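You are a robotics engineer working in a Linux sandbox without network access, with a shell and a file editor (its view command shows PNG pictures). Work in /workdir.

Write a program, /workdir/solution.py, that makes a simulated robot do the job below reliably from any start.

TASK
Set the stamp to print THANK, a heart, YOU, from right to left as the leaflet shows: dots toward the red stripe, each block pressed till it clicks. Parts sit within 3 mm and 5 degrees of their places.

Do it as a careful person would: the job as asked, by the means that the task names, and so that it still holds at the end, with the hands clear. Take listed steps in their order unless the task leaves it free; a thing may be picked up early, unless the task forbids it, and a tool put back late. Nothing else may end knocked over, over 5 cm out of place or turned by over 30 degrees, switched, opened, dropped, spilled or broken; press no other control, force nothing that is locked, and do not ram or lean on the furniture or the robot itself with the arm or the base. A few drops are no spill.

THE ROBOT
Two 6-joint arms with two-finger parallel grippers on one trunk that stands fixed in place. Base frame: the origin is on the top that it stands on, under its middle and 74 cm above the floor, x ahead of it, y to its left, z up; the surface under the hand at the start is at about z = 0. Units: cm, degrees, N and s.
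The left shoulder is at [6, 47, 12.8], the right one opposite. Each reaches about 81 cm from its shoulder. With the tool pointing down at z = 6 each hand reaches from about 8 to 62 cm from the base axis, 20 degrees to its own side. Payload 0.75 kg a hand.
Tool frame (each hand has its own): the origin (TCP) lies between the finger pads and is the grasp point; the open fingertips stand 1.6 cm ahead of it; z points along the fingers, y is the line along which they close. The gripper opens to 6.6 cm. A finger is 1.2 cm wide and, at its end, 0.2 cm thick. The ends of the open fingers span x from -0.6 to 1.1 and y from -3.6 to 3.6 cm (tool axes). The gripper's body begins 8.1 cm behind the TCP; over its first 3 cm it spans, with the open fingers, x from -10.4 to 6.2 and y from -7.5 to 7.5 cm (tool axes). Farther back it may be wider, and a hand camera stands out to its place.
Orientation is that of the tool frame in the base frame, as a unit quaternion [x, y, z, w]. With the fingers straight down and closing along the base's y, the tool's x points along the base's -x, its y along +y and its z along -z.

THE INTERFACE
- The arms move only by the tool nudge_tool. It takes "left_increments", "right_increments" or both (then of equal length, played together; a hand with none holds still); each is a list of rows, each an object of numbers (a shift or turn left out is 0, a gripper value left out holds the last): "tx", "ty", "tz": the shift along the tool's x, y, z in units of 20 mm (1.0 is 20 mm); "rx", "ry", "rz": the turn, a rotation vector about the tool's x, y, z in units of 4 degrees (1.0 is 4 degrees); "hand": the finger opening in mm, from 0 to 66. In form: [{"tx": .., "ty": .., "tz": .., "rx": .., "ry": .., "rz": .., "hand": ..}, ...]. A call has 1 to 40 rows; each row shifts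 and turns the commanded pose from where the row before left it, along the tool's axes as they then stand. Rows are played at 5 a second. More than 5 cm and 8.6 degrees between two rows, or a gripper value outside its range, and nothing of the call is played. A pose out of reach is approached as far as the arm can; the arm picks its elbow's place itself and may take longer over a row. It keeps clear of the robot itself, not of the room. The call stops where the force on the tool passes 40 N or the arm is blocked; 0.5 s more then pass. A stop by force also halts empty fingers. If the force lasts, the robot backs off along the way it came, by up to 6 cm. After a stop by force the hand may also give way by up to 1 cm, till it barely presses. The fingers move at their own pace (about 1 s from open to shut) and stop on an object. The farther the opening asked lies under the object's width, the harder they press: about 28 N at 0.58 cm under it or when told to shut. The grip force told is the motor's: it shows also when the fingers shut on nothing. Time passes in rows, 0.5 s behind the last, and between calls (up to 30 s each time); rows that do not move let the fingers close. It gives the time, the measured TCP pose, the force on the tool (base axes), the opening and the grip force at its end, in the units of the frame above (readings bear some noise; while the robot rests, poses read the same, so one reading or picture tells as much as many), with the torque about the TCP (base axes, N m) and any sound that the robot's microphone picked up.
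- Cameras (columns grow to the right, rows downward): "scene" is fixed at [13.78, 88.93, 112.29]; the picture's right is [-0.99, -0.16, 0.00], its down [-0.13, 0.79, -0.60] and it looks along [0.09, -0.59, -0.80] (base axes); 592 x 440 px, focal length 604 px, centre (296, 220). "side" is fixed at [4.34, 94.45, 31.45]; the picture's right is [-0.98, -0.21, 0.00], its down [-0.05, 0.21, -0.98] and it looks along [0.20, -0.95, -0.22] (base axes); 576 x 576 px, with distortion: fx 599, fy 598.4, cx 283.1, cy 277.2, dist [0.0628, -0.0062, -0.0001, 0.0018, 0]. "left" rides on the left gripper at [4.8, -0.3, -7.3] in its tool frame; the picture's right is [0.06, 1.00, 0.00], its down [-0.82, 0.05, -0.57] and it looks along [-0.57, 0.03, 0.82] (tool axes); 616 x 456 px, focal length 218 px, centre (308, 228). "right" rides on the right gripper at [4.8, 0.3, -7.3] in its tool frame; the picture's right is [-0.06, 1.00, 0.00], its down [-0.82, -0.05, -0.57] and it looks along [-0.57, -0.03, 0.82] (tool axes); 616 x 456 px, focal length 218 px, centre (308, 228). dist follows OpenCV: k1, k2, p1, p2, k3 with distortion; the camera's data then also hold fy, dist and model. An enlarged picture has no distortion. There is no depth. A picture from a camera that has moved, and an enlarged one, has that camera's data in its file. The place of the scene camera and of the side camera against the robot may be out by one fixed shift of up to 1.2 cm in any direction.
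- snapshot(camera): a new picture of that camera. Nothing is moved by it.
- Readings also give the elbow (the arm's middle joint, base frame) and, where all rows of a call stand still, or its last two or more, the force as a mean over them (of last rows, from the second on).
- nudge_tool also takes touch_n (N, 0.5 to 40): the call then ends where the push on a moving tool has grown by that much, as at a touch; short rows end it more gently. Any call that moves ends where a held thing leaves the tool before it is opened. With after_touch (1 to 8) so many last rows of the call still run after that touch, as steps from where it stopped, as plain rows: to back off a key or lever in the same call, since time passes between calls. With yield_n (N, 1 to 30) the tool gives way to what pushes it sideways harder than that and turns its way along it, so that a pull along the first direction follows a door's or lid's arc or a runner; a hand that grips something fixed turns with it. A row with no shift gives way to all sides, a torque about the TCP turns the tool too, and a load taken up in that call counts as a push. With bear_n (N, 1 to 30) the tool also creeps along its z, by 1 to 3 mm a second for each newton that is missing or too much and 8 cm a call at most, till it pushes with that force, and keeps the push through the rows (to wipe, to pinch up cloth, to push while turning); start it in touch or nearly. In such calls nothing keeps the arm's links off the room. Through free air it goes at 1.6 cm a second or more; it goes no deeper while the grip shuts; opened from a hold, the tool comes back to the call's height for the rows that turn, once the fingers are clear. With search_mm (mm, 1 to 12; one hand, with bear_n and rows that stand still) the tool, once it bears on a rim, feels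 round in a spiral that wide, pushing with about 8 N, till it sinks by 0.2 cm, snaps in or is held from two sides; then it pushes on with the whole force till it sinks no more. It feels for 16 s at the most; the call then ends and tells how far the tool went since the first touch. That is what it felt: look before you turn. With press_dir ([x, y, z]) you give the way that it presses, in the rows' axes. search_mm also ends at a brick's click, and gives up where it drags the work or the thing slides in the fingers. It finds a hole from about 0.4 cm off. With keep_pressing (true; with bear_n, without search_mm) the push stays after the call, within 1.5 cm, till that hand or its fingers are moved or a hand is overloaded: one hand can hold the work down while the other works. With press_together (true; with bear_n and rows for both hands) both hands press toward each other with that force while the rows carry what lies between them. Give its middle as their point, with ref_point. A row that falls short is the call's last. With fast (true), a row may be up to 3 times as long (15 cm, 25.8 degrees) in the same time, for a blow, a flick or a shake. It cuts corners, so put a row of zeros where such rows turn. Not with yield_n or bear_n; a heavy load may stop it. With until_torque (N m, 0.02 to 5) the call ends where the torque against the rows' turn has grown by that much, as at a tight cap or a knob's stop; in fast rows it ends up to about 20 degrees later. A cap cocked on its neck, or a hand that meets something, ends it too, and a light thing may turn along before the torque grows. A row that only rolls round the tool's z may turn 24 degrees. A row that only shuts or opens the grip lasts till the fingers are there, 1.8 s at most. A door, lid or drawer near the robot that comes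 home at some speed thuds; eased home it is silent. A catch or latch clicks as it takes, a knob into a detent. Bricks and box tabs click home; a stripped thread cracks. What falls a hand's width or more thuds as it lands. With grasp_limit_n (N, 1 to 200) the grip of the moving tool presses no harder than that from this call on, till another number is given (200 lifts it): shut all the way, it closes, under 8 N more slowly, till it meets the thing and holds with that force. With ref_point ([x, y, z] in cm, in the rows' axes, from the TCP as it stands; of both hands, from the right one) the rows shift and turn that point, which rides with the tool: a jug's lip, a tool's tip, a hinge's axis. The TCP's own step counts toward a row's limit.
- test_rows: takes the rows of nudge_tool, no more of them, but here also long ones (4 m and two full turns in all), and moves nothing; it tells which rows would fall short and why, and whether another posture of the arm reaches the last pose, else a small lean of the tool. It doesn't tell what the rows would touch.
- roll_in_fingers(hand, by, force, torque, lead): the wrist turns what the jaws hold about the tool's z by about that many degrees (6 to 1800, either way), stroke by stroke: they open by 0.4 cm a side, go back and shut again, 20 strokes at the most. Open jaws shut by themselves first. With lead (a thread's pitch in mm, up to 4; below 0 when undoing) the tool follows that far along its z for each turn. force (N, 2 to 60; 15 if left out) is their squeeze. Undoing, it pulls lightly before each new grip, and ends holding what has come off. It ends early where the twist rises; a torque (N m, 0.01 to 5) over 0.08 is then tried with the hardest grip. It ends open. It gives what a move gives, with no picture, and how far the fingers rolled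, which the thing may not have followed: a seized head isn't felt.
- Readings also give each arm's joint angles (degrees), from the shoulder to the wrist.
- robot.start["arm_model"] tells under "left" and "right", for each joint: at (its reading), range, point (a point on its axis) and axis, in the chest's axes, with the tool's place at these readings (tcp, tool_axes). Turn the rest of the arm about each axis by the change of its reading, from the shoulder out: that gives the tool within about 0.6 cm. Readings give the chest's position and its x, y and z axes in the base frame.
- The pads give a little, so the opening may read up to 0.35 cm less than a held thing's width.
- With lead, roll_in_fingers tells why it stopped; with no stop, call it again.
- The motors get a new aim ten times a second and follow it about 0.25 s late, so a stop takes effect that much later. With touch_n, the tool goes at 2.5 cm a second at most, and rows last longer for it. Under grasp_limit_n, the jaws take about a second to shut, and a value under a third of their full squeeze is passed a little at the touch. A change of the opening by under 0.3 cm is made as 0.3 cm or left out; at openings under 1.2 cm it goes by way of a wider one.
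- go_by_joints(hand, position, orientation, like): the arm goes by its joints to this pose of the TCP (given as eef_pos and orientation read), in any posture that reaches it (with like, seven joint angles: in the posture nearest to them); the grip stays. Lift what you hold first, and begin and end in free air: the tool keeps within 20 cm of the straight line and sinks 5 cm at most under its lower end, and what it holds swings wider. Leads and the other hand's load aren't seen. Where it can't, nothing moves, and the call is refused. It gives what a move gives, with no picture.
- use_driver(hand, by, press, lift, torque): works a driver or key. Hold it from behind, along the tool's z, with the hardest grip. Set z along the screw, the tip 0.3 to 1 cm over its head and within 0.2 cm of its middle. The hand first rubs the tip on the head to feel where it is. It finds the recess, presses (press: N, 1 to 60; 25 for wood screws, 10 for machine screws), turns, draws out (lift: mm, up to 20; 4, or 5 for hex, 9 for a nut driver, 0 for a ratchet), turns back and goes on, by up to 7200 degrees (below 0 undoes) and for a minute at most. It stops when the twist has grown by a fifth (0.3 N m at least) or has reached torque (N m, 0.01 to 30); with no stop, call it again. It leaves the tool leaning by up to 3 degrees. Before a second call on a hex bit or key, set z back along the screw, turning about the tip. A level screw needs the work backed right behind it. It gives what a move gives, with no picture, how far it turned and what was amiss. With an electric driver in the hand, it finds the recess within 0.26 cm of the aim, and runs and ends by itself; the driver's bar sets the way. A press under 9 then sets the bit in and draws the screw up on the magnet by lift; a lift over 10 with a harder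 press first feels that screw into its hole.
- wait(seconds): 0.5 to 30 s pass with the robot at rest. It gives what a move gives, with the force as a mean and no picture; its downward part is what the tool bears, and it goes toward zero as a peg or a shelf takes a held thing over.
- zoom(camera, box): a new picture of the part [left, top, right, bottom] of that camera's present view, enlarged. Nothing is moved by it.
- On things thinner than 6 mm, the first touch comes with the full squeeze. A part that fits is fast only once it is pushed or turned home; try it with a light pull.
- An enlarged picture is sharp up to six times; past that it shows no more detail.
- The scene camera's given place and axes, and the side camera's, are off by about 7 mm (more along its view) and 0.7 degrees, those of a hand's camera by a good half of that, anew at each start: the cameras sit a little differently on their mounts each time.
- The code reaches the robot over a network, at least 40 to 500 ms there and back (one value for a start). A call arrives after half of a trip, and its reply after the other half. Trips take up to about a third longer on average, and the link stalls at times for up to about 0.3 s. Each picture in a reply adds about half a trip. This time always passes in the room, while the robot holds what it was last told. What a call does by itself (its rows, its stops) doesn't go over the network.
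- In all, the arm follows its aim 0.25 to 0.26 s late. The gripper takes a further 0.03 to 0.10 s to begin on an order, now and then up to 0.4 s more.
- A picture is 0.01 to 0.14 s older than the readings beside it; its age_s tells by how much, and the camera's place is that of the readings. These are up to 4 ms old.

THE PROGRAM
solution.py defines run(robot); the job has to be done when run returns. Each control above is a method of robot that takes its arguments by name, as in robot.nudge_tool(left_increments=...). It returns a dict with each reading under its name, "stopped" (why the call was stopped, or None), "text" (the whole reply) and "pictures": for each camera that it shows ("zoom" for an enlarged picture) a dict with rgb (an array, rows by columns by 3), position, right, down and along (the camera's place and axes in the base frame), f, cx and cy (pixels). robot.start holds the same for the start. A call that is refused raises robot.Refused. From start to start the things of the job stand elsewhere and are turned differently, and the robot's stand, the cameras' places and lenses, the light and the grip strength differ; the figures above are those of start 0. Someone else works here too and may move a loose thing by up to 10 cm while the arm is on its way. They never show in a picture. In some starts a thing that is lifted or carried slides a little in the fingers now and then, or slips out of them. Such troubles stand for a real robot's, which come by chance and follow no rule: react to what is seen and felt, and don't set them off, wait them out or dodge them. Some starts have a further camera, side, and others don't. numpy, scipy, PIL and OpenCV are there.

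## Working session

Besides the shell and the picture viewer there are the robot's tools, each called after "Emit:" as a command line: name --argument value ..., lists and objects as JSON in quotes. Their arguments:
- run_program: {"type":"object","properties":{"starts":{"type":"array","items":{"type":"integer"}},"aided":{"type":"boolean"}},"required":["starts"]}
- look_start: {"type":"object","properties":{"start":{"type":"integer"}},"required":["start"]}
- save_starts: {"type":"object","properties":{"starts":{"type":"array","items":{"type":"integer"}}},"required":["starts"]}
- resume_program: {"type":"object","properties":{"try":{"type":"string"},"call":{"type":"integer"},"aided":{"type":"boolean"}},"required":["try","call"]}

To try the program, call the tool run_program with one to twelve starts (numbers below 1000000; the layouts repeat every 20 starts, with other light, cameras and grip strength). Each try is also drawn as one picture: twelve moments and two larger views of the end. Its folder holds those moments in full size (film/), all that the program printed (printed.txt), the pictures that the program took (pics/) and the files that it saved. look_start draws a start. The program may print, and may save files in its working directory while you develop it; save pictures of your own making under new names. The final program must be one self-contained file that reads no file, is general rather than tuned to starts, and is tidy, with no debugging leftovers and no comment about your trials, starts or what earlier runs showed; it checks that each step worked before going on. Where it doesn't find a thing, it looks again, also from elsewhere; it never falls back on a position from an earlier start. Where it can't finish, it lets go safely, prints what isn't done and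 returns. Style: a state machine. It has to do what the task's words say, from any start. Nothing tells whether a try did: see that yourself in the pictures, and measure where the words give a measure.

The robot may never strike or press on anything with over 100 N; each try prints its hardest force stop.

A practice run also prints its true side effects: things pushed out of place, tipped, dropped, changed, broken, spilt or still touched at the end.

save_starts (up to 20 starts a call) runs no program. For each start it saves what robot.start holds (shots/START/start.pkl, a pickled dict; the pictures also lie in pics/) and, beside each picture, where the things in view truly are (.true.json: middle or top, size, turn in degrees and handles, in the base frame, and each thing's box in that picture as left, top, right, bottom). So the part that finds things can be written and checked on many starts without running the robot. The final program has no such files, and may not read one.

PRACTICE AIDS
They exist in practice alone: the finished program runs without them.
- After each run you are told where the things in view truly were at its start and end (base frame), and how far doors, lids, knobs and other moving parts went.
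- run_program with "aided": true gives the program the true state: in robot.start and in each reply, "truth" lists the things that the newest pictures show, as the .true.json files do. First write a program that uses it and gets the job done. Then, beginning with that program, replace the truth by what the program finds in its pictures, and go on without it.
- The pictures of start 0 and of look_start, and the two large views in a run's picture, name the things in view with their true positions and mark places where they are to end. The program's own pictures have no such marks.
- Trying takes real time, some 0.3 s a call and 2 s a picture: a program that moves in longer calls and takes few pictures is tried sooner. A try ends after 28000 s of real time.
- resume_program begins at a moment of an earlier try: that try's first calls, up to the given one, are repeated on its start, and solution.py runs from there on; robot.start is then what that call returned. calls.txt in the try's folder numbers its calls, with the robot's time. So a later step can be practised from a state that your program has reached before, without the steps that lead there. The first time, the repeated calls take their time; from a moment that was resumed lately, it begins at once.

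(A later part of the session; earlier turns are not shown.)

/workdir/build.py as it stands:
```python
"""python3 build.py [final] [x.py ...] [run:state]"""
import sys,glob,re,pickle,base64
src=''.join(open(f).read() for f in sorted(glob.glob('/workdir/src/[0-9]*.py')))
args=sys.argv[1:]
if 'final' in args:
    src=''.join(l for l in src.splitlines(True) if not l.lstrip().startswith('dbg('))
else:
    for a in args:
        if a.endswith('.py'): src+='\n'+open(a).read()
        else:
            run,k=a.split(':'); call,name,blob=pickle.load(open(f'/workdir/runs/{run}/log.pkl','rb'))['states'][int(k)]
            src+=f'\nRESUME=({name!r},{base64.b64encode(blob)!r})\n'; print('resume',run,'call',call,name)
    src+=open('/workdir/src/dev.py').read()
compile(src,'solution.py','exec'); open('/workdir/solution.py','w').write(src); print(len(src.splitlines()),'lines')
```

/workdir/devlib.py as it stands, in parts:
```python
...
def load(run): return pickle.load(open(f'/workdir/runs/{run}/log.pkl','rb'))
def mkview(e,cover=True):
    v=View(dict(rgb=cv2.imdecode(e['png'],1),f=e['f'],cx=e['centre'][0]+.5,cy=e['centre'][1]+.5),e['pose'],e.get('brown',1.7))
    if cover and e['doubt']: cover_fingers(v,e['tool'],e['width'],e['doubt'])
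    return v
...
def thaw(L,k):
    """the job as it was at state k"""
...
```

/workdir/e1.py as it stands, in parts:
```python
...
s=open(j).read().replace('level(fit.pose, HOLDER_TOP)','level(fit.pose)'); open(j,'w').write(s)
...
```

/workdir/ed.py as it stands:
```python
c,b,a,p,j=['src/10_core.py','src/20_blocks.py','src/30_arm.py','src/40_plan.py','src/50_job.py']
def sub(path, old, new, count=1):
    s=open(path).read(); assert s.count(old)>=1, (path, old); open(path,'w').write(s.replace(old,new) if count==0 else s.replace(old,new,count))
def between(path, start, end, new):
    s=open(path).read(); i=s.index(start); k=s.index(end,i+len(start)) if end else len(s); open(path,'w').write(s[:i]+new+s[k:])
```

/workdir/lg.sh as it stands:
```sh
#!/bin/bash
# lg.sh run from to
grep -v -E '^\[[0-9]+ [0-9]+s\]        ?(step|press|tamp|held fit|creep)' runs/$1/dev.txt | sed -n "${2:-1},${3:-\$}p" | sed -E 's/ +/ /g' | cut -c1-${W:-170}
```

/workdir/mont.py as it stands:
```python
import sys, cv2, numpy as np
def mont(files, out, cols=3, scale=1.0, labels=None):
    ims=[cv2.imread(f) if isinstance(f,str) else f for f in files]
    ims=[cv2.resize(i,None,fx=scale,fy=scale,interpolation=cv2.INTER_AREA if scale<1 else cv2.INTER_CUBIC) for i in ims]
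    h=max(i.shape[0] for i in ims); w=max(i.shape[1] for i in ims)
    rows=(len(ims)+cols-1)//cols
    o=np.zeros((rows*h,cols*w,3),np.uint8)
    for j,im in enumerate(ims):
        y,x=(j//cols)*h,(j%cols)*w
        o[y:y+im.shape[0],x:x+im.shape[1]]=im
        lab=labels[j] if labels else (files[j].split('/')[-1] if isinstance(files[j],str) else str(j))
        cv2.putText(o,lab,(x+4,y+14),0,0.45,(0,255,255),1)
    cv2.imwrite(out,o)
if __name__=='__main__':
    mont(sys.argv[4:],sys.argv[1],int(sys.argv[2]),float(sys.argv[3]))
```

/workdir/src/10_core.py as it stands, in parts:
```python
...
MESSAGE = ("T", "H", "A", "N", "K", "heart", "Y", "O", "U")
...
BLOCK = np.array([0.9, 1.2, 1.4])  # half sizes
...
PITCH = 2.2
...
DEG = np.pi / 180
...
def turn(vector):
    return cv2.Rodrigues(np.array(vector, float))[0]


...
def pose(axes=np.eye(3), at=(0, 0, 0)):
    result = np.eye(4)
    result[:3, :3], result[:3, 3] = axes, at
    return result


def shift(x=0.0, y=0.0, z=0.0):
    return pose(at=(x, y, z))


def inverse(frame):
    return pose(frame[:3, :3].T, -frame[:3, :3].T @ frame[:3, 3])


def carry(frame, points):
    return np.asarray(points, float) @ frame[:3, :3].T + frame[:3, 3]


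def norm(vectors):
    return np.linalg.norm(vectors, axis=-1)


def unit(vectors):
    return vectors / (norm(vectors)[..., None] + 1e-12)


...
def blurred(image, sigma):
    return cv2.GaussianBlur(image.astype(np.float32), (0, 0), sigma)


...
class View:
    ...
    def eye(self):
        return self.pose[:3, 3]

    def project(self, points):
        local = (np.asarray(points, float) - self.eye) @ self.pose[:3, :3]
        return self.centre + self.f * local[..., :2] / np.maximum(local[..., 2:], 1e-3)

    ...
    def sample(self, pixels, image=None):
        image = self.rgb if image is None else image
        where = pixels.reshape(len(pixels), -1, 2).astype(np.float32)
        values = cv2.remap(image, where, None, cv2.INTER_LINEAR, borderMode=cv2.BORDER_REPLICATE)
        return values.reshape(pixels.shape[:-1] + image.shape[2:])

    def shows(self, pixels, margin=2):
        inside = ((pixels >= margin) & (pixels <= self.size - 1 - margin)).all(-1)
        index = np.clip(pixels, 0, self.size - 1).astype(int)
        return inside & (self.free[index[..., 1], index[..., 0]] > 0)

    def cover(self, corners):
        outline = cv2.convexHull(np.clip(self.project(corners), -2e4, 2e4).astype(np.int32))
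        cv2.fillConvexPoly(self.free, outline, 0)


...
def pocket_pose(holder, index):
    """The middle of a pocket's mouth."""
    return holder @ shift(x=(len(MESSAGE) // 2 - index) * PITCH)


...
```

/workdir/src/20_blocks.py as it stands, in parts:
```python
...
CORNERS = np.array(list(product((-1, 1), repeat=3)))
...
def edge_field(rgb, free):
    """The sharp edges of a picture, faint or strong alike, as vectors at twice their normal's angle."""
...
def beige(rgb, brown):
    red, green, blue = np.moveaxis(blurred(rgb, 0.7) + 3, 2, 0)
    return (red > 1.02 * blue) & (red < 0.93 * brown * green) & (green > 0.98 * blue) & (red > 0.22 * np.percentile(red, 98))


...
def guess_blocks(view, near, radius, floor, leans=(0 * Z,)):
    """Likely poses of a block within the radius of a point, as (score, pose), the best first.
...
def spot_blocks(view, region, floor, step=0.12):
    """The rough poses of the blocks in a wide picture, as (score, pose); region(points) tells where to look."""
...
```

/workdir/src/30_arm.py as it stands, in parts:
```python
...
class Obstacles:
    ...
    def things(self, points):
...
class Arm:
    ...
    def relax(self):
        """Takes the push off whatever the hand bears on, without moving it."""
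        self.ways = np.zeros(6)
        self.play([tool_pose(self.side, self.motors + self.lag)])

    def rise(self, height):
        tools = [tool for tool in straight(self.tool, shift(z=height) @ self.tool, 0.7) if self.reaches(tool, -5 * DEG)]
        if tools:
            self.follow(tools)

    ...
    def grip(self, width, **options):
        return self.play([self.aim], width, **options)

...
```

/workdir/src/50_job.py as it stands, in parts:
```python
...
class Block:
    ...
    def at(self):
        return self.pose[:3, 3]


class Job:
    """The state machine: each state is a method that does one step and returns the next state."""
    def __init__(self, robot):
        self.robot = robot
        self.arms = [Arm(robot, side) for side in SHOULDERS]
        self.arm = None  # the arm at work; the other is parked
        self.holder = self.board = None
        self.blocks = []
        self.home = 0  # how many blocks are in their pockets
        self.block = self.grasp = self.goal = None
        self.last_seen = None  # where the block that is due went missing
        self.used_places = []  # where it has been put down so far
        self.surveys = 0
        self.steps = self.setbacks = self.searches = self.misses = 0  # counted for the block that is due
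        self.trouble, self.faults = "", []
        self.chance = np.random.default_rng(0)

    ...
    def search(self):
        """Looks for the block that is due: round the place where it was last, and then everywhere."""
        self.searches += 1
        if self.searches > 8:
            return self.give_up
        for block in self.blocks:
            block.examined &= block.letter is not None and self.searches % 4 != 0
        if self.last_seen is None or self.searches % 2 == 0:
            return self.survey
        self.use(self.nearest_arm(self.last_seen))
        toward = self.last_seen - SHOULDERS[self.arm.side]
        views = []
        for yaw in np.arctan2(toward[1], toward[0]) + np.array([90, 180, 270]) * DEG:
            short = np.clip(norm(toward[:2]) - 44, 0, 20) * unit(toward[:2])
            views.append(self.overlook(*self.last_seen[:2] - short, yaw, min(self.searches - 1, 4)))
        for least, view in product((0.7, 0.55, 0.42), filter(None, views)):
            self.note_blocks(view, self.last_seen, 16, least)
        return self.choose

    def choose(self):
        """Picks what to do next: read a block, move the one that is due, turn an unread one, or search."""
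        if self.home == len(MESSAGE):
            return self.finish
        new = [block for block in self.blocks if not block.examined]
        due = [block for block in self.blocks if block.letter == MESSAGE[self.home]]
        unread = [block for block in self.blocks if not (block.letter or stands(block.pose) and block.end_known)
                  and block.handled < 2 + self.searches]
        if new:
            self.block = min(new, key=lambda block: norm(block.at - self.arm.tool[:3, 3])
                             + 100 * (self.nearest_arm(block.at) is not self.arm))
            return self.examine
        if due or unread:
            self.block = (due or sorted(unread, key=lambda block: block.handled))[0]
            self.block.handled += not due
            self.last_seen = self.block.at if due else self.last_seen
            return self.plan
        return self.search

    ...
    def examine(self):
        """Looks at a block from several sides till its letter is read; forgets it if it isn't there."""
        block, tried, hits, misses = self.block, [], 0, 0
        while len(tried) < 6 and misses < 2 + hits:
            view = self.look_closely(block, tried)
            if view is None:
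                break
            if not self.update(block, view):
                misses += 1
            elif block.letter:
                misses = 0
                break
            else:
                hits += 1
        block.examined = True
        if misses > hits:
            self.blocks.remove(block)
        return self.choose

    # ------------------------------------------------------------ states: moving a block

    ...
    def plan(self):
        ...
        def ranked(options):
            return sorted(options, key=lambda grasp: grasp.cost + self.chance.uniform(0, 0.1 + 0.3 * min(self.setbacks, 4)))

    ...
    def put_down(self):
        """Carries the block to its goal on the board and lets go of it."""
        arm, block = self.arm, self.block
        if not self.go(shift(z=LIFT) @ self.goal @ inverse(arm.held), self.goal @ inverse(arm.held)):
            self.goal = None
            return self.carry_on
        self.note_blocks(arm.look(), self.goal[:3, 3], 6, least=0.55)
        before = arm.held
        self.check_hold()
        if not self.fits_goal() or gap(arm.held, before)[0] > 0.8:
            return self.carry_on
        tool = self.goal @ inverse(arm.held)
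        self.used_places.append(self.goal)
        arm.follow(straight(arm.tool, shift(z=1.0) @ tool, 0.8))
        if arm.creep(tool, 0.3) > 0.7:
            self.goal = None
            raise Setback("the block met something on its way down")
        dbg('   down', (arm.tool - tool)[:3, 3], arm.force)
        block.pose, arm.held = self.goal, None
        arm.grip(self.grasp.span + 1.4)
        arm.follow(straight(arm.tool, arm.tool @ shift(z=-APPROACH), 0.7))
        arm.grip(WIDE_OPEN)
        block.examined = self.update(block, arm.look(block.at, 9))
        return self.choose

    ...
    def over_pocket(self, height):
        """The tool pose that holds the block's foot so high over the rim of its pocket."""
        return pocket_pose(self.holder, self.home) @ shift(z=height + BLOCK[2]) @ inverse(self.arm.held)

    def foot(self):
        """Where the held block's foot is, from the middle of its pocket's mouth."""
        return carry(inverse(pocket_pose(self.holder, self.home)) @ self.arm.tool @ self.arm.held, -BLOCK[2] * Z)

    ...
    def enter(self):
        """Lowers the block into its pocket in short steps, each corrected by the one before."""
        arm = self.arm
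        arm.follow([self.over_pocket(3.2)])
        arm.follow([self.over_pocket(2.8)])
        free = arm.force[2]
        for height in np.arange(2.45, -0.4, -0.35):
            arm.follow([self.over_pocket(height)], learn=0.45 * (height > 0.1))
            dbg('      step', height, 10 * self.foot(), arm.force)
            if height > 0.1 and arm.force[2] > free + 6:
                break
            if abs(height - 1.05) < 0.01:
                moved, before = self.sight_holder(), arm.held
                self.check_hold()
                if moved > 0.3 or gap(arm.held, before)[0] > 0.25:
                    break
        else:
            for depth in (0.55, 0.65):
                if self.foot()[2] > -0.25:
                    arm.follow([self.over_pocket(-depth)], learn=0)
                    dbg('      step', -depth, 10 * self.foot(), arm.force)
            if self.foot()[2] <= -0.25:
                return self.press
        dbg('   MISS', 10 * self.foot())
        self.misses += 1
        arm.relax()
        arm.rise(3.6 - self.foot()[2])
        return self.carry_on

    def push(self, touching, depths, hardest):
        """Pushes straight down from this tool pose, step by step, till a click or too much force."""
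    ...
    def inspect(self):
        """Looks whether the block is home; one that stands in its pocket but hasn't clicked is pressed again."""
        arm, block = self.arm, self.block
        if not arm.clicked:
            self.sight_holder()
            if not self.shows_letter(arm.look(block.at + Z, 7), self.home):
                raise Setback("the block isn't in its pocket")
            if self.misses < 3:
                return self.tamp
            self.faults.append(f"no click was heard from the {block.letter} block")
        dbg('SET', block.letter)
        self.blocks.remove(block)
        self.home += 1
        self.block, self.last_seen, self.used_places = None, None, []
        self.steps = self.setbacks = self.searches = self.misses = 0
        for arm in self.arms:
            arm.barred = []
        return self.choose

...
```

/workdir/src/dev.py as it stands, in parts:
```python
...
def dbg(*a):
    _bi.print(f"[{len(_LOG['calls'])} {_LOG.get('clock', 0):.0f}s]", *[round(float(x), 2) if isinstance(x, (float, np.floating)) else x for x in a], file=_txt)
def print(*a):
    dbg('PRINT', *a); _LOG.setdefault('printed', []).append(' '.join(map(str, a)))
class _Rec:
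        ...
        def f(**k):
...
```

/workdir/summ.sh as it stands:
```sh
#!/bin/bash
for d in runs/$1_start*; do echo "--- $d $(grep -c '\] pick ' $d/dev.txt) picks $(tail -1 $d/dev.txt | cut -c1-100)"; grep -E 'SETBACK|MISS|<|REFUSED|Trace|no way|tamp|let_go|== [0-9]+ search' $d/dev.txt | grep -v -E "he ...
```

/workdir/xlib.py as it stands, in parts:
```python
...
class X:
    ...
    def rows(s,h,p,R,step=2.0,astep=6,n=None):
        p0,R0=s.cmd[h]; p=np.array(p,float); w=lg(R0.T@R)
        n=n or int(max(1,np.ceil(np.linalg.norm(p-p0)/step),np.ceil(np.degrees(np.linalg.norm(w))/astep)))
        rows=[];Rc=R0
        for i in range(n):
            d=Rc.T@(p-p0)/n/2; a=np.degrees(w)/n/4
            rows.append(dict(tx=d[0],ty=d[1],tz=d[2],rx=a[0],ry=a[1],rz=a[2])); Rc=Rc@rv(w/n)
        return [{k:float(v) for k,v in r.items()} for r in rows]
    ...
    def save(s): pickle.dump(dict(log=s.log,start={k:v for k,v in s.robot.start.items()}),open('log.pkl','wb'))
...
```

View /workdir/v/a.jpg

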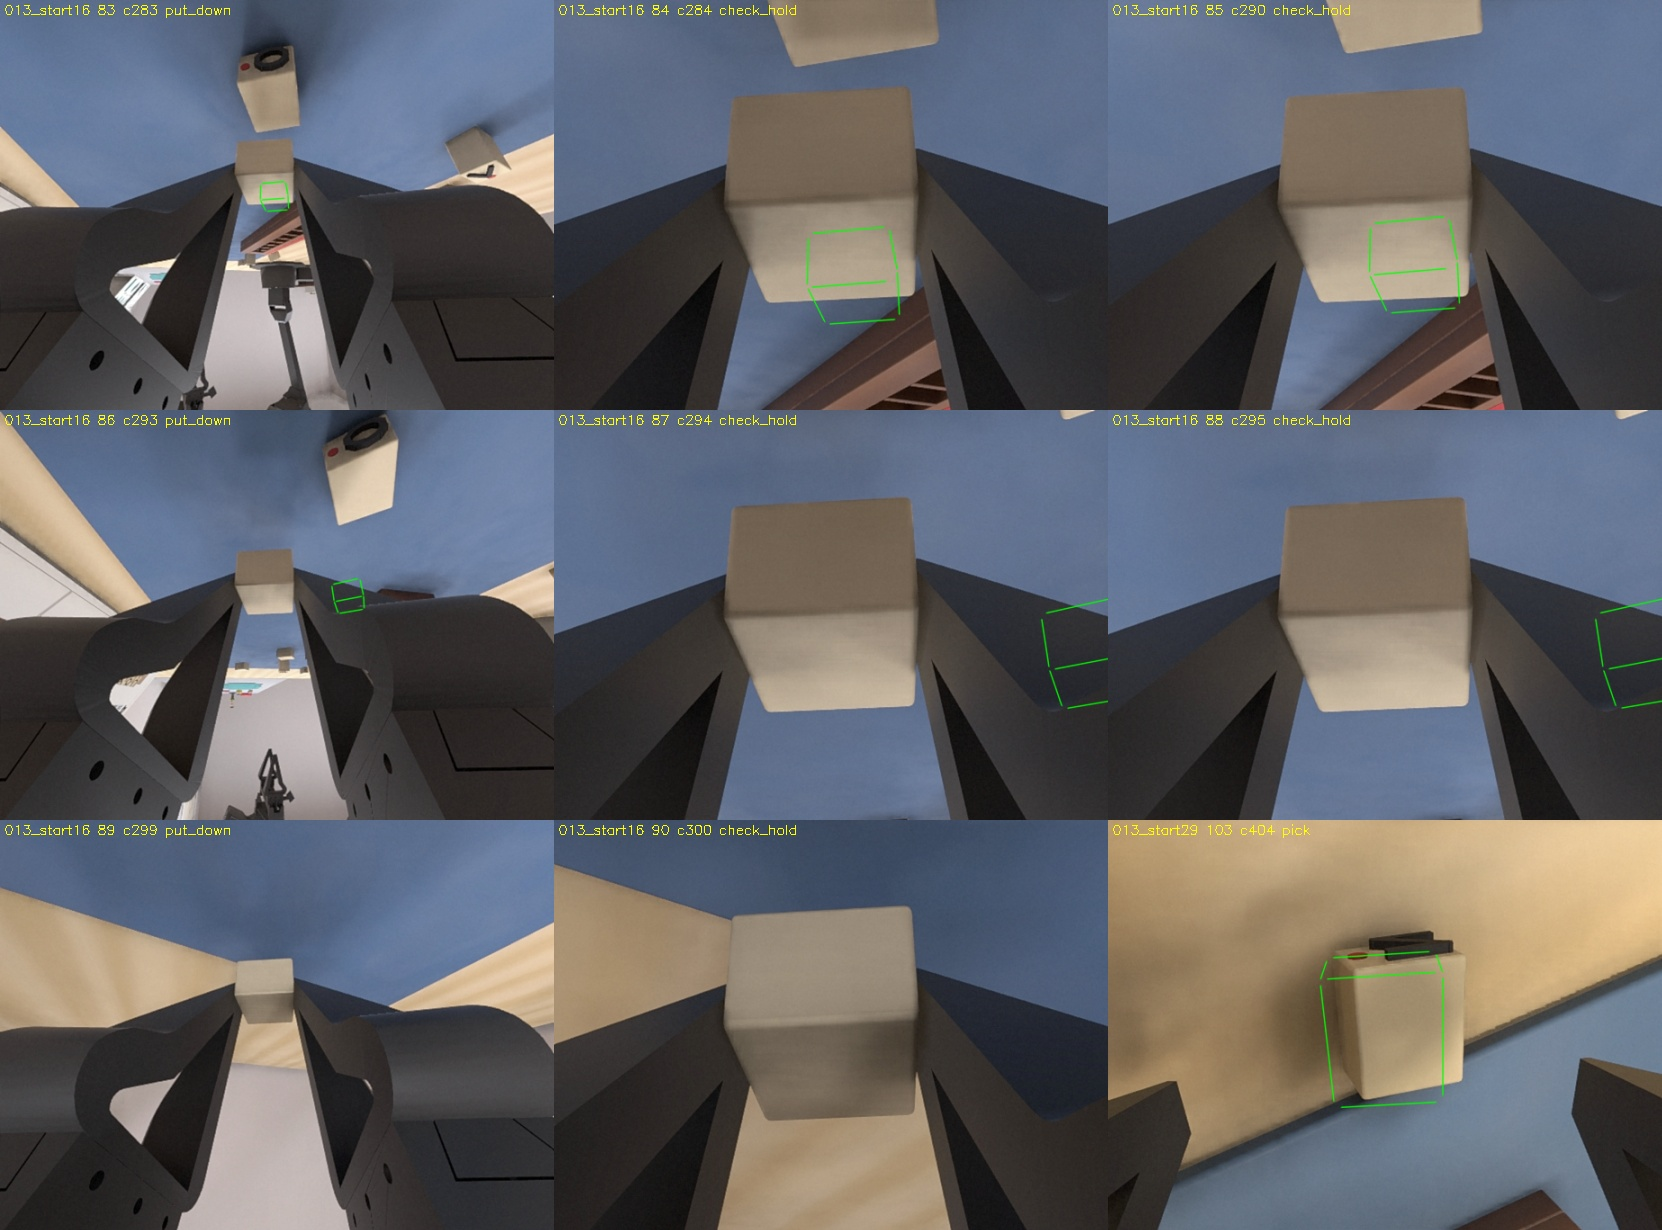

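```bash
cd /workdir; cat > t14.py <<'E'
from devlib import *
L=load('013_start16'); e=L['views'][83]; job=thaw(L,e['state']); v=mkview(e); v.cover(carry(e['tool']@e['held'],CORNERS*(BLOCK+.3)))
print(job.goal[:3,3],v.eye,[(b.letter,b.at) for b in job.blocks if b.at[1]<0])
print([(s,f[:3,3]) for s,f in spot_blocks(v,lambda p: norm(p-job.goal[:3,3])<6,job.floor)])
print([(s,f[:3,3]) for s,f in guess_blocks(v,np.array([38.3,-16.5,2]),1.7,job.floor)])
step=.12; view=v
spread = int(1.1 * view.eye[2] / step)
points = np.dstack([step * (np.indices((2 * spread,) * 2).T - spread) + view.eye[:2], np.full((2 * spread,) * 2, 2.0)])
pixels = view.project(points)
rgb = view.sample(pixels, blurred(view.rgb, 0.4 * view.f / view.eye[2] * step))
field = edge_field(rgb, view.shows(pixels)) * cv2.dilate(beige(rgb, view.brown).astype(np.uint8), np.ones((5, 5)))[..., None]
corners = blurred(norm(field), 1.2 / step) - norm(blurred(field, 1.2 / step))
print(corners.max(), points[np.unravel_index(corners.argmax(),corners.shape)])
E
python3 t14.py
```

```text
[ 37.74 -15.43   1.7 ] [ 41.07 -22.45  10.51] [('U', array([ 15.04, -13.59,   0.96])), ('H', array([33.12, -6.86,  1.77])), ('V', array([ 24.03, -19.11,   2.32])), ('Y', array([ 21.95, -26.46,   1.72]))]
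[(np.float64(0.5417893114588638), array([ 38.17, -16.62,   1.64]))]
[(np.float64(0.5504746427934989), array([ 38.21, -16.75,   1.81])), (np.float64(0.3893611076047076), array([ 38.47, -17.27,   2.43])), (np.float64(0.33946903237913234), array([ 38.17, -16.79,   2.32]))]
0.1308234 [ 38.91 -17.77   2.  ]
```

```bash
cd /workdir; cat > t15.py <<'E'
from devlib import *
import re,os
R=[]
for d in sorted(glob.glob('runs/01[2-9]_start*')):
    if not os.path.exists(d+'/log.pkl'): continue
    L=load(os.path.basename(d)); rows=[]; st=None
    for l in open(d+'/dev.txt'):
        t=l.split('] ',1)[-1].split()
        if t[:1]==['step']: rows.append([float(x) for x in re.findall(r'-?\d+\.?\d*',l.split('step')[1])])
        if 'MISS' in l or ('==' in l and 'press' in l):
            r=np.array(rows)
            if r[-1,0]<.1:
                k=np.argmin(np.abs(r[:,0])); s=pickle.loads(L['states'][st][2]); arm=s['arms'][s['arm']]
                side=np.sign((arm['reading'][:3,0])@s['d']['holder'][:3,0])
                R.append(['MISS' not in l,side,s['arm'],s['d']['home'],*r[k,1:4],*r[k+1,1:4],*r[-1,1:4]])
        if '==' in l and 'enter' in l: rows=[]; st=int(t[1])
R=np.array(R,float); np.save('/tmp/R.npy',R)
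for side in (-1,1):
  for arm in (0,1):
    m=(R[:,1]==side)&(R[:,2]==arm)
    if m.sum(): print('camera toward',side,'arm',arm,m.sum(),'ok',R[m,0].mean().round(2),'deep xy',R[m&(R[:,0]==1),10:12].mean(0),R[m&(R[:,0]==1),10:12].std(0),'at rim',R[m,4:6].mean(0),R[m,4:6].std(0),'miss',R[m&(R[:,0]==0),7:9].mean(0) if (m&(R[:,0]==0)).any() else '')
im=np.full((500,1000,3),255,np.uint8)
for r in R:
    o=(250 if r[1]<0 else 750,250); q=(r[4:6]+r[7:9])/2 if not r[0] else r[4:6]
    cv2.circle(im,(int(o[0]+q[0]*80),int(o[1]-q[1]*80)),4,(0,160,0) if r[0] else (0,0,255),-1 if r[2] else 1)
for o in (250,750):
    for k in (-2,-1,0,1,2): cv2.line(im,(o+80*k,0),(o+80*k,500),(200,200,200)); cv2.line(im,(0,250+80*k),(1000,250+80*k),(200,200,200))
cv2.imwrite('v/a.png',im)
E
python3 t15.py
```

```text
camera toward -1 arm 0 123 ok 0.89 deep xy [ 0.14 -0.05] [0.35 0.36] at rim [0.1  0.12] [0.66 0.64] miss [0.74 0.51]
camera toward -1 arm 1 57 ok 0.82 deep xy [-0.03  0.08] [0.33 0.41] at rim [-0.06 -0.01] [0.56 0.56] miss [-0.64  0.04]
camera toward 1 arm 1 43 ok 0.91 deep xy [-0.06  0.15] [0.43 0.38] at rim [-0.06  0.12] [0.59 0.59] miss [-0.08 -0.2 ]
```

View /workdir/v/a.png

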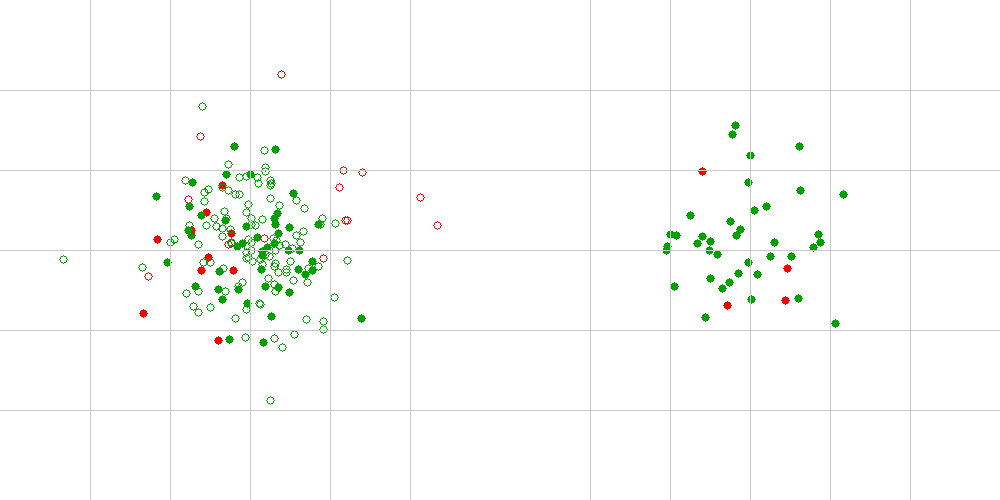

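```bash
cd /workdir; cat > e3.py <<'E'
from ed import *
sub(j,'''        self.used_places = []  # where it has been put down so far
''','''        self.used_places = []  # where it has been put down so far
        self.empty_spots = []  # where a wide picture seemed to show a block and a close one showed none
        self.aside = np.zeros(3)  # how far beside its pocket's middle the block is aimed, after a miss
''')
sub(j,'''            if score > least and all(norm(found[:3, 3] - block.at) > 1.8 for block in self.blocks) \\
                    and fixed.things(found[None, :3, 3])[0] > 0.6:
''','''            at = found[:3, 3]
            known = any(norm(at - block.at) < 1.8 for block in self.blocks) or any(norm(at - spot) < 2.5 for spot in self.empty_spots)
            if score > least and not known and fixed.things(at[None])[0] > 0.6:
''')
sub(j,'''        if misses > hits:
            self.blocks.remove(block)
''','''        if misses > hits:
            self.blocks.remove(block)
            self.empty_spots.append(block.at)
            self.last_seen = block.at if block.letter else self.last_seen
''')
sub(j,'''        self.searches += 1
        if self.searches > 8:
''','''        self.searches += 1
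        self.empty_spots = []
        if self.searches > 8:
''')
sub(j,'''        if due or unread:
            self.block = (due''','''        missing = set(MESSAGE[self.home:]) - {block.letter for block in self.blocks}
        if (due or unread) and (len(missing) <= len(unread) or self.searches >= 2):
            self.block = (due''')
sub(j,'''self.goal[:3, 3], 6, least=0.55)''','''self.goal[:3, 3], 6, least=0.45)''')
sub(j,'''        return pocket_pose(self.holder, self.home) @ shift(z=height + BLOCK[2]) @ inverse(self.arm.held)''','''        return pocket_pose(self.holder, self.home) @ shift(*self.aside + (height + BLOCK[2]) * Z) @ inverse(self.arm.held)''')
sub(j,'''        self.misses += 1
        arm.relax()
        arm.rise(3.6 - self.foot()[2])
''','''        self.misses += 1
        if self.foot()[2] < 0.4:
            self.aside = (self.chance.normal(0, 0.02, 3) - 0.05 * unit(self.foot() * (X + Y))) * (X + Y)
        arm.relax()
        arm.rise(3.6 - self.foot()[2])
''')
sub(j,'''        self.block, self.last_seen, self.used_places = None, None, []
''','''        self.block, self.last_seen, self.used_places, self.aside = None, None, [], np.zeros(3)
''')
sub(j,'''0.1 + 0.3 * min(self.setbacks, 4)))''','''0.1 + min(0.3 * self.setbacks + 0.02 * max(self.steps - 40, 0), 1.5)))''')
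E
python3 e3.py; cat > inject.py <<'E'

# ---- dev only: faults put in on purpose, to test the recovery
_F = dict(done=set())
def _once(key):
    if key in _F['done']: return False
    _F['done'].add(key); dbg('INJECT', key); return True
def _drop(arm):
    w = arm.width
    arm.grip(w + 1.0); arm.grip(0)
_put, _line, _push, _chk, _enter = Job.put_down, Job.line_up, Job.push, Job.check_holder, Job.enter
def _put2(self):
    if self.home in (0, 4) and _once(('drop after lift', self.home)): _drop(self.arm)
    return _put(self)
def _chk2(self):
    if self.home == 2 and _once('holder belief off'):
        self.holder = shift(2.5, 4.4) @ self.holder @ pose(turn(12 * DEG * Z))
    if self.home == 7 and _once('holder belief one pocket off'):
        self.holder = self.holder @ shift(x=PITCH)
    return _chk(self)
def _line2(self):
    if self.home == 3 and _once('drop beside the holder'): _drop(self.arm)
    return _line(self)
def _enter2(self):
    if self.home in (1, 6) and _once(('drop over the pocket', self.home)): _drop(self.arm)
    return _enter(self)
def _push2(self, touching, depths, hardest):
    if self.home == 5 and _once('weak press'): depths = depths[:1]
    return _push(self, touching, depths, hardest)
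for _n, _f in dict(put_down=_put2, line_up=_line2, push=_push2, check_holder=_chk2, enter=_enter2).items():
    _f.__name__ = _n; setattr(Job, _n, _f)
E
python3 build.py inject.py
```

```text
1945 lines
```

Emit:
run_program --starts '[34,33,22,27,26,30]' --aided true

```text
start 34: the program ran to its end; ended at 1702 s after 1257 calls; force stops 0; side effects: none; picture: runs/014_start34/film.png
truly, at the start (base frame, cm): letter a block middle [32.7, 29.8, 1.7], turned -89.0 degrees; heart type block middle [36.9, 16.7, 1.7], turned 22.0 degrees; letter k block middle [22.6, 26.1, 1.7], turned -173.0 degrees; letter n block middle [28.7, 14.3, 1.7], turned -124.0 degrees; letter h block middle [32.5, -19.3, 2.3], turned -90.0 degrees; letter o block middle [36.0, -22.9, 1.7], turned -116.0 degrees; letter t block middle [32.6, -35.1, 1.7], turned 129.0 degrees; letter u block middle [17.3, -19.3, 0.9], turned 117.0 degrees; letter y block middle [17.7, -30.2, 0.9], turned 69.0 degrees; letter v block middle [25.0, -24.5, 2.3], turned -90.0 degrees; letter e block middle [32.5, 20.5, 2.3], turned -90.0 degrees; brown type holder middle [28.0, -2.0, 1.9], turned -90.0 degrees; blue project board middle [36.5, -2.0, 0.4], turned -90.0 degrees; letter l block middle [25.0, 20.5, 2.3], turned -90.0 degrees; stamp leaflet middle [66.5, -7.7, 13.3], turned -94.0 degrees
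truly, at the end (base frame, cm): letter a block middle [28.1, -6.6, 3.5], turned -90.0 degrees; heart type block middle [28.1, 0.0, 3.5], turned -90.0 degrees; letter k block middle [28.1, -2.2, 3.5], turned -90.0 degrees; letter n block middle [28.1, -4.4, 3.5], turned -90.0 degrees; letter h block middle [28.1, -8.8, 3.5], turned -90.0 degrees; letter o block middle [28.0, 4.4, 3.5], turned -90.0 degrees; letter t block middle [28.1, -11.0, 3.5], turned -90.0 degrees; letter u block middle [28.0, 6.6, 3.5], turned -90.0 degrees; letter y block middle [28.0, 2.2, 3.5], turned -90.0 degrees; letter v block middle [25.0, -24.5, 2.3], turned -90.0 degrees; letter e block middle [32.5, 20.5, 2.3], turned -90.0 degrees; letter l block middle [25.0, 20.5, 2.3], turned -90.0 degrees
real 1314 cpu 181 views 319 All nine blocks are set, and each has clicked.

start 33: the program ran to its end; ended at 2468 s after 1425 calls; force stops 0; side effects: none; picture: runs/014_start33/film.png
truly, at the start (base frame, cm): letter a block middle [32.5, 30.7, 2.3], turned -90.0 degrees; heart type block middle [37.0, 14.0, 1.7], turned 143.0 degrees; letter k block middle [20.1, 29.8, 1.7], turned 164.0 degrees; letter n block middle [20.3, 11.2, 1.7], turned -166.0 degrees; letter h block middle [37.5, -14.8, 1.7], turned 1.0 degrees; letter o block middle [33.6, -20.2, 1.7], turned 157.0 degrees; letter t block middle [39.4, -31.4, 1.7], turned 129.0 degrees; letter u block middle [27.7, -12.7, 1.7], turned 41.0 degrees; letter y block middle [24.3, -32.0, 1.7], turned -109.0 degrees; letter v block middle [25.0, -19.5, 2.3], turned -90.0 degrees; brown type holder middle [28.0, 3.0, 1.9], turned -90.0 degrees; blue project board middle [36.5, 3.0, 0.4], turned -90.0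 degrees; letter e block middle [32.5, 25.5, 2.3], turned -90.0 degrees; letter l block middle [25.0, 25.5, 2.3], turned -90.0 degrees; stamp leaflet middle [67.5, 1.9, 13.3], turned -91.0 degrees
truly, at the end (base frame, cm): letter a block middle [28.3, -1.6, 3.5], turned -90.0 degrees; heart type block middle [28.2, 5.0, 3.5], turned -90.0 degrees; letter k block middle [28.2, 2.8, 3.5], turned -90.0 degrees; letter n block middle [28.3, 0.6, 3.5], turned -90.0 degrees; letter h block middle [28.3, -3.8, 3.5], turned -90.0 degrees; letter o block middle [28.2, 9.4, 3.5], turned -90.0 degrees; letter t block middle [28.3, -6.0, 3.5], turned -90.0 degrees; letter u block middle [28.2, 11.6, 3.5], turned -90.0 degrees; letter y block middle [28.2, 7.2, 3.5], turned -90.0 degrees; letter e block middle [32.5, 25.5, 2.3], turned -90.0 degrees; letter l block middle [25.0, 25.5, 2.3], turned -90.0 degrees; letter v block middle [25.0, -19.5, 2.3], turned -90.0 degrees; brown type holder middle [28.2, 2.8, 1.9], turned -90.0 degrees
real 1704 cpu 246 views 364 All nine blocks are set, and each has clicked.

start 22: the program ran to its end; ended at 1082 s after 716 calls; force stops 0; side effects: none; picture: runs/014_start22/film.png
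truly, at the start (base frame, cm): letter a block middle [35.7, 29.3, 1.7], turned 66.0 degrees; heart type block middle [27.5, 20.3, 2.3], turned -90.0 degrees; letter k block middle [22.1, 35.7, 1.7], turned 80.0 degrees; letter n block middle [13.1, 22.7, 1.3], turned -143.0 degrees; letter h block middle [27.5, -14.3, 2.3], turned -90.0 degrees; letter o block middle [28.6, -18.5, 1.7], turned 90.0 degrees; letter t block middle [32.4, -21.9, 1.7], turned -79.0 degrees; letter u block middle [13.4, -9.1, 0.9], turned 26.0 degrees; letter y block middle [18.8, -29.4, 1.7], turned -21.0 degrees; letter v block middle [20.0, -19.5, 2.3], turned -90.0 degrees; letter e block middle [27.5, 25.5, 2.3], turned -90.0 degrees; blue project board middle [31.5, 3.0, 0.4], turned -90.0 degrees; brown type holder middle [23.0, 3.0, 1.9], turned -90.0 degrees; letter l block middle [20.0, 25.5, 2.3], turned -90.0 degrees; stamp leaflet middle [60.9, 2.3, 13.3], turned -91.0 degrees
truly, at the end (base frame, cm): letter a block middle [23.0, -1.4, 3.5], turned -90.0 degrees; heart type block middle [18.2, 19.3, 2.3], turned -85.0 degrees; letter k block middle [22.1, 35.7, 1.7], turned 81.0 degrees; letter n block middle [22.7, 9.6, 4.2], turned -156.0 degrees; letter h block middle [23.0, -3.6, 3.5], turned -90.0 degrees; letter o block middle [28.6, -18.5, 1.7], turned 91.0 degrees; letter t block middle [23.0, -5.8, 3.5], turned -90.0 degrees; letter u block middle [13.4, -9.1, 0.9], turned 26.0 degrees; letter y block middle [18.8, -29.4, 1.7], turned -22.0 degrees; letter e block middle [27.5, 25.5, 2.3], turned -90.0 degrees; letter l block middle [20.0, 25.5, 2.3], turned -90.0 degrees; letter v block middle [20.0, -19.5, 2.3], turned -90.0 degrees
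real 869 cpu 159 views 188 Not done: not set: N, K, heart, Y, O, U (no way to take the N block was found)

start 27: the program ran to its end; ended at 2018 s after 1408 calls; force stops 0; side effects: none; picture: runs/014_start27/film.png
truly, at the start (base frame, cm): letter a block middle [42.1, 16.7, 1.7], turned -47.0 degrees; heart type block middle [36.7, 6.7, 1.7], turned -115.0 degrees; letter k block middle [25.2, 22.7, 1.7], turned -99.0 degrees; letter n block middle [30.4, 3.3, 1.7], turned 165.0 degrees; letter h block middle [37.0, -22.8, 1.7], turned -143.0 degrees; letter o block middle [32.5, -34.5, 2.3], turned -90.0 degrees; letter t block middle [38.2, -37.0, 1.7], turned -169.0 degrees; letter u block middle [20.3, -28.0, 1.7], turned 178.0 degrees; letter y block middle [27.9, -44.3, 1.7], turned -135.0 degrees; letter e block middle [32.5, 10.5, 2.3], turned -90.0 degrees; letter l block middle [25.0, 10.5, 2.3], turned -90.0 degrees; brown type holder middle [28.0, -12.0, 1.9], turned -90.0 degrees; blue project board middle [36.5, -12.0, 0.4], turned -90.0 degrees; letter v block middle [25.0, -34.5, 2.3], turned -90.0 degrees; stamp leaflet middle [64.8, -4.8, 13.3], turned -89.0 degrees
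truly, at the end (base frame, cm): letter a block middle [28.3, -16.0, 3.5], turned -90.0 degrees; heart type block middle [28.2, -9.4, 3.5], turned -90.0 degrees; letter k block middle [28.2, -11.6, 3.5], turned -90.0 degrees; letter n block middle [28.3, -13.8, 3.5], turned -90.0 degrees; letter h block middle [28.3, -18.2, 3.5], turned -90.0 degrees; letter o block middle [28.2, -5.0, 3.5], turned -90.0 degrees; letter t block middle [28.3, -20.4, 3.5], turned -90.0 degrees; letter u block middle [28.2, -2.8, 3.5], turned -90.0 degrees; letter y block middle [28.2, -7.2, 3.5], turned -90.0 degrees; letter v block middle [25.0, -34.5, 2.3], turned -90.0 degrees; letter e block middle [32.5, 10.5, 2.3], turned -90.0 degrees; brown type holder middle [28.2, -11.6, 1.9], turned -90.0 degrees; letter l block middle [25.0, 10.5, 2.3], turned -90.0 degrees; blue project board middle [36.5, -12.0, 0.4], turned -90.0 degrees
truly, parts that move: teal box lid flap turns from 90 (shut) to 0 (open) degrees: 0 at the start, 0 to 0 on the way, 0 at the end
real 1580 cpu 255 views 356 All nine blocks are set, and each has clicked.

start 26: the program ran to its end; ended at 2099 s after 1311 calls; force stops 0; side effects: none; picture: runs/014_start26/film.png
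truly, at the start (base frame, cm): letter a block middle [25.7, 31.0, 1.7], turned -109.0 degrees; heart type block middle [22.1, 12.8, 1.7], turned 14.0 degrees; letter k block middle [18.6, 29.1, 1.7], turned -133.0 degrees; letter n block middle [16.9, 13.1, 1.7], turned 108.0 degrees; letter h block middle [24.2, -14.6, 1.7], turned -130.0 degrees; letter o block middle [27.4, -25.1, 1.7], turned 177.0 degrees; letter t block middle [22.8, -32.0, 1.7], turned 145.0 degrees; letter u block middle [7.3, -22.9, 0.9], turned -105.0 degrees; letter y block middle [15.4, -32.8, 1.7], turned -141.0 degrees; blue project board middle [26.5, -2.0, 0.4], turned -90.0 degrees; letter e block middle [22.5, 20.5, 2.3], turned -90.0 degrees; brown type holder middle [18.0, -2.0, 1.9], turned -90.0 degrees; stamp leaflet middle [57.8, -2.0, 13.3], turned -90.0 degrees; letter v block middle [15.0, -24.5, 2.3], turned -90.0 degrees; letter l block middle [15.0, 20.5, 2.3], turned -90.0 degrees
truly, at the end (base frame, cm): letter a block middle [18.2, -3.2, 3.5], turned -90.0 degrees; heart type block middle [22.1, 12.9, 1.7], turned 14.0 degrees; letter k block middle [18.6, 29.2, 1.7], turned -132.0 degrees; letter n block middle [30.7, -15.1, 2.3], turned -129.0 degrees; letter h block middle [18.2, -7.5, 3.5], turned -90.0 degrees; letter o block middle [27.5, -25.0, 1.7], turned 177.0 degrees; letter t block middle [18.2, -9.7, 3.5], turned -90.0 degrees; letter u block middle [7.3, -22.9, 0.9], turned -105.0 degrees; letter y block middle [15.4, -32.7, 1.7], turned -141.0 degrees; letter e block middle [22.5, 20.6, 2.3], turned -90.0 degrees; letter v block middle [15.0, -24.4, 2.3], turned -90.0 degrees; letter l block middle [15.0, 20.6, 2.3], turned -90.0 degrees
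real 1491 cpu 173 views 319 Not done: no click was heard from the A block; not set: N, K, heart, Y, O, U (the block isn't in the fingers as it should be)

start 30: the program ran to its end; ended at 1633 s after 921 calls; force stops 0; side effects: none; picture: runs/014_start30/film.png
truly, at the start (base frame, cm): letter a block middle [41.7, 33.5, 1.7], turned 138.0 degrees; heart type block middle [36.6, 21.1, 1.7], turned 82.0 degrees; letter k block middle [25.5, 41.0, 0.9], turned -71.0 degrees; letter n block middle [28.4, 19.1, 1.7], turned 29.0 degrees; letter h block middle [35.0, -12.9, 1.7], turned -147.0 degrees; letter o block middle [32.1, -22.1, 1.7], turned -162.0 degrees; letter t block middle [37.7, -24.6, 1.7], turned 36.0 degrees; letter u block middle [15.8, -14.7, 0.9], turned -86.0 degrees; letter y block middle [20.2, -24.8, 1.7], turned -180.0 degrees; letter e block middle [32.5, 25.5, 2.3], turned -90.0 degrees; letter l block middle [25.0, 25.5, 2.3], turned -90.0 degrees; brown type holder middle [28.0, 3.0, 1.9], turned -90.0 degrees; letter v block middle [25.0, -19.5, 2.3], turned -90.0 degrees; blue project board middle [36.5, 3.0, 0.4], turned -90.0 degrees; stamp leaflet middle [65.2, 6.0, 13.3], turned -92.0 degrees
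truly, at the end (base frame, cm): letter a block middle [28.0, -1.4, 3.5], turned -90.0 degrees; heart type block middle [36.6, 21.1, 1.7], turned 83.0 degrees; letter k block middle [25.1, 41.0, 0.9], turned 6.0 degrees; letter n block middle [28.0, 0.8, 3.5], turned -90.0 degrees; letter h block middle [28.1, -3.6, 3.5], turned -90.0 degrees; letter o block middle [32.1, -22.1, 1.7], turned -163.0 degrees; letter t block middle [28.1, -5.8, 3.5], turned -90.0 degrees; letter u block middle [15.8, -14.7, 0.9], turned -86.0 degrees; letter y block middle [20.2, -24.8, 1.7], turned -180.0 degrees; letter e block middle [32.5, 25.5, 2.3], turned -90.0 degrees; letter l block middle [25.0, 25.5, 2.3], turned -90.0 degrees; letter v block middle [25.0, -19.5, 2.3], turned -90.0 degrees
real 1262 cpu 262 views 248 Not done: not set: K, heart, Y, O, U (no way to take the K block was found)
```

```bash
cd /workdir; ./summ.sh 014; ./lg.sh 014_start26 | grep -A42 "INJECT holder belief off" | cut -c1-130
```

```text
--- runs/014_start22 13 picks [716 1082s] PRINT Not done: not set: N, K, heart, Y, O, U (no way to take the N block was found)
      3 == search
      1 == tamp
      1 MISS
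      1 PRINT Not done: not set: N, K, heart, Y, O, U (no way to take the N block was found)
      1 SETBACK enter the block isn't in the fingers as it should be
      1 SETBACK line_up the block isn't in the fingers as it should be
     15 SETBACK plan no way to take the N block was found
      1 SETBACK put_down the block isn't in the fingers as it should be
--- runs/014_start26 18 picks [1311 2099s] PRINT Not done: no click was heard from the A block; not set: N, K, heart, Y, O, U (the
      2 == search
      3 == tamp
     26 MISS
      1 SETBACK carry_on the block isn't in the fingers as it should be
      1 SETBACK line_up the block isn't in the fingers as it should be
      1 SETBACK plan no way to take the N block was found
      1 SETBACK plan no way to take the T block was found
      1 SETBACK put_down the block isn't in the fingers as it should be
--- runs/014_start27 33 picks [1408 2018s] PRINT All nine blocks are set, and each has clicked.
      4 == search
      1 == tamp
      4 MISS
      2 SETBACK enter the block isn't in the fingers as it should be
      1 SETBACK line_up the block isn't in the fingers as it should be
      1 SETBACK plan no way to take the U block was found
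      9 SETBACK plan no way to take the Y block was found
      2 SETBACK put_down the block isn't in the fingers as it should be
--- runs/014_start30 34 picks [921 1633s] PRINT Not done: not set: K, heart, Y, O, U (no way to take the K block was found)
      6 == search
      1 == tamp
      1 PRINT Not done: not set: K, heart, Y, O, U (no way to take the K block was found)
      1 SETBACK enter the block isn't in the fingers as it should be
      1 SETBACK line_up the block isn't in the fingers as it should be
      5 SETBACK plan no way to take the K block was found
      2 SETBACK put_down the block isn't in the fingers as it should be
--- runs/014_start33 33 picks [1425 2468s] PRINT All nine blocks are set, and each has clicked.
      4 == search
      1 == tamp
      1 MISS
      2 SETBACK enter the block isn't in the fingers as it should be
      1 SETBACK line_up the block isn't in the fingers as it should be
      1 SETBACK plan no way to take the K block was found
      2 SETBACK plan no way to take the N block was found
      2 SETBACK put_down the block isn't in the fingers as it should be
--- runs/014_start34 41 picks [1257 1702s] PRINT All nine blocks are set, and each has clicked.
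      3 == search
      1 == tamp
      2 SETBACK enter the block isn't in the fingers as it should be
      1 SETBACK line_up the block isn't in the fingers as it should be
      2 SETBACK put_down the block isn't in the fingers as it should be
      1 no way
[517 938s] INJECT holder belief off
[520 946s] overview [18.86 0.16 3.02] [ -0.02 0.45 -89.72] 0.79 366
[520 946s] == 109 line_up
[523 951s] holder 139 [18.73 0.13 3. ] [ 0.05 0.06 -89.67] 0.75 265
[524 951s] held 140 [ 0.42 -0. 1.71] moved [-0.01 0. -0.03] [0.06 1.01 0.05]
[524 951s] == 110 enter
[532 961s] holder 141 [18.72 0.16 2.99] [ 0.1 0.1 -89.64] 0.77 262
[533 961s] held 142 [ 0.42 -0. 1.71] moved [ 0. -0. 0.] [ 0.03 -0.07 0.01]
[539 970s] MISS [-2.19 0.95 0.31]
[541 973s] == 111 carry_on
[542 973s] held 143 [ 0.42 -0. 1.7 ] moved [ 0. 0. -0.01] [-0.25 0.11 -0.11]
[542 973s] == 112 line_up
[545 976s] holder 144 [18.79 0.18 3.02] [ 0.03 0.03 -89.67] 0.74 255
[546 976s] held 145 [ 0.42 -0. 1.7 ] moved [ 0. 0. -0.] [ 0.04 -0.03 0.05]
[546 976s] == 113 enter
[554 986s] holder 146 [18.76 0.21 3. ] [ 0.12 0.11 -89.66] 0.76 268
[555 986s] held 147 [ 0.41 -0. 1.66] moved [-0.01 -0. -0.04] [-0.18 1. -0.17]
[560 994s] == 114 press
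[576 1017s] == 115 inspect
[577 1017s] holder 148 [18.77 0.29 3. ] [ 0.08 0.1 -89.67] 0.79 381
[578 1017s] final 149 2 A [0.31 0.31 0.19]
[578 1017s] == 116 tamp
[581 1020s] holder 150 [18.78 0.32 3.02] [ 0.03 0.06 -89.67] 0.78 394
[604 1052s] == 117 inspect
[605 1052s] holder 151 [18.8 0.5 3.02] [ 0.08 0.08 -89.65] 0.76 384
[606 1052s] final 152 2 A [-0.32 0.4 0.04]
[606 1052s] == 118 tamp
[609 1055s] holder 153 [18.82 0.47 3.02] [ 0.05 0.07 -89.67] 0.77 388
[632 1087s] == 119 inspect
[633 1087s] holder 154 [18.84 0.7 3.01] [ 0.08 0.1 -89.64] 0.75 384
[634 1087s] final 155 2 A [-0.38 0.41 0.17]
[634 1087s] == 120 tamp
[637 1090s] holder 156 [18.87 0.7 3.04] [ 0.05 0.09 -89.65] 0.78 392
[661 1124s] == 121 inspect
[662 1124s] holder 157 [18.9 0.91 3.01] [ 0.07 0.09 -89.6 ] 0.76 380
[663 1124s] final 158 2 A [-0.14 0.38 0.24]
[663 1124s] SET A
[663 1124s] SETBACK plan no way to take the N block was found
[663 1124s] == 124 recover
[664 1126s] == 126 examine
[669 1141s] view 159 N [17.66 13.25 1.74] [ 0.11 -0.99 0. ] tilt 0 N
[669 1141s] == 129 pick
[669 1141s] pick N left lean 15 2.4 4.4 2.96 goal [29.52 1.1 1.7 ]
```

```bash
cd /workdir; ./lg.sh 014_start30 | awk '/SET N/{f=1} f' | head -30 | cut -c1-130; echo; ./lg.sh 014_start22 | grep -A24 "INJECT drop beside" | cut -c1-130
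```

```text
[712 1169s] SET N
[712 1169s] == 162 pick
[712 1169s] pick K left lean 0 3.0 5.0 2.0 goal [41.84 36.55 1.7 ]
[715 1175s] view 189 K [24.92 41.22 0.76] [-1. -0.03 -0. ] tilt 0 None
[718 1178s] near (array([ 0.02, -0. , 0.02]), 0)
[724 1186s] at [-0.08 -0.06 0.07] gripped 2.92
[725 1188s] == 163 carry_on
[726 1188s] held 192 [0.33 0.11 1.28] moved [ 0.04 -0.06 -0.05] [ 0.17 -1.95 -0.27]
[726 1188s] == 164 put_down
[726 1188s] INJECT ('drop after lift', 4)
[732 1198s] SETBACK put_down the block isn't in the fingers as it should be
[732 1198s] == 165 recover
[734 1202s] == 167 examine
[737 1204s] view 195 nothing at [41.78 36.42 2. ]
[740 1209s] view 196 nothing at [41.78 36.42 2. ]
[740 1209s] == 170 pick
[740 1209s] pick None right lean 38 2.4 4.4 2.63 goal [36.21 -1.51 2.2 ]
[745 1219s] view 197 nothing at [27.22 -1.04 4.35]
[745 1219s] == 172 examine
[745 1219s] == 175 pick
[745 1219s] pick None right lean 52 2.4 4.4 2.82 goal [36.15 4.49 2.2 ]
[748 1225s] view 198 nothing at [27.22 -1.04 4.35]
[748 1225s] == 177 examine
[748 1225s] == 179 search
[759 1248s] new block 0.44 [28.18 40.2 0.99]
[759 1248s] == 181 examine
[762 1263s] view 202 nothing at [28.18 40.2 0.99]
[765 1271s] view 203 nothing at [28.18 40.2 0.99]
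[765 1271s] == 183 examine
[765 1271s] == 185 examine

[653 981s] INJECT drop beside the holder
[658 987s] holder 174 [23.45 3.36 2.97] [ -0.04 -0.05 -89.76] 0.98 201
[659 987s] SETBACK line_up the block isn't in the fingers as it should be
[659 987s] == 134 recover
[660 988s] == 136 examine
[663 990s] view 176 None [23.38 -0.66 4.67] [-0.09 0.19 0.98] tilt 12 None
[668 1001s] view 177 nothing at [23.38 -0.66 4.67]
[671 1005s] view 178 nothing at [23.38 -0.66 4.67]
[674 1011s] view 179 None [23.22 -1.11 4.2 ] [0.93 0. 0.37] tilt 22 None
[674 1011s] SETBACK plan no way to take the N block was found
[674 1011s] == 139 recover
[675 1013s] == 141 examine
[675 1013s] SETBACK plan no way to take the N block was found
[675 1013s] == 144 recover
[676 1014s] == 146 examine
[676 1014s] == 148 search
[687 1036s] new block 0.65 [23.51 5.89 4.34]
[687 1036s] new block 0.48 [23.39 11.35 3.93]
[687 1036s] new block 0.53 [23.45 8.32 3.9 ]
[687 1036s] == 150 examine
[690 1044s] view 183 nothing at [23.51 5.89 4.34]
[693 1048s] view 184 nothing at [23.51 5.89 4.34]
[693 1048s] == 152 examine
[696 1052s] view 185 None [23.23 10.13 4.36] [-0.02 -0.41 0.91] tilt 24 None
[699 1054s] view 186 nothing at [23.23 10.13 4.36]
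```

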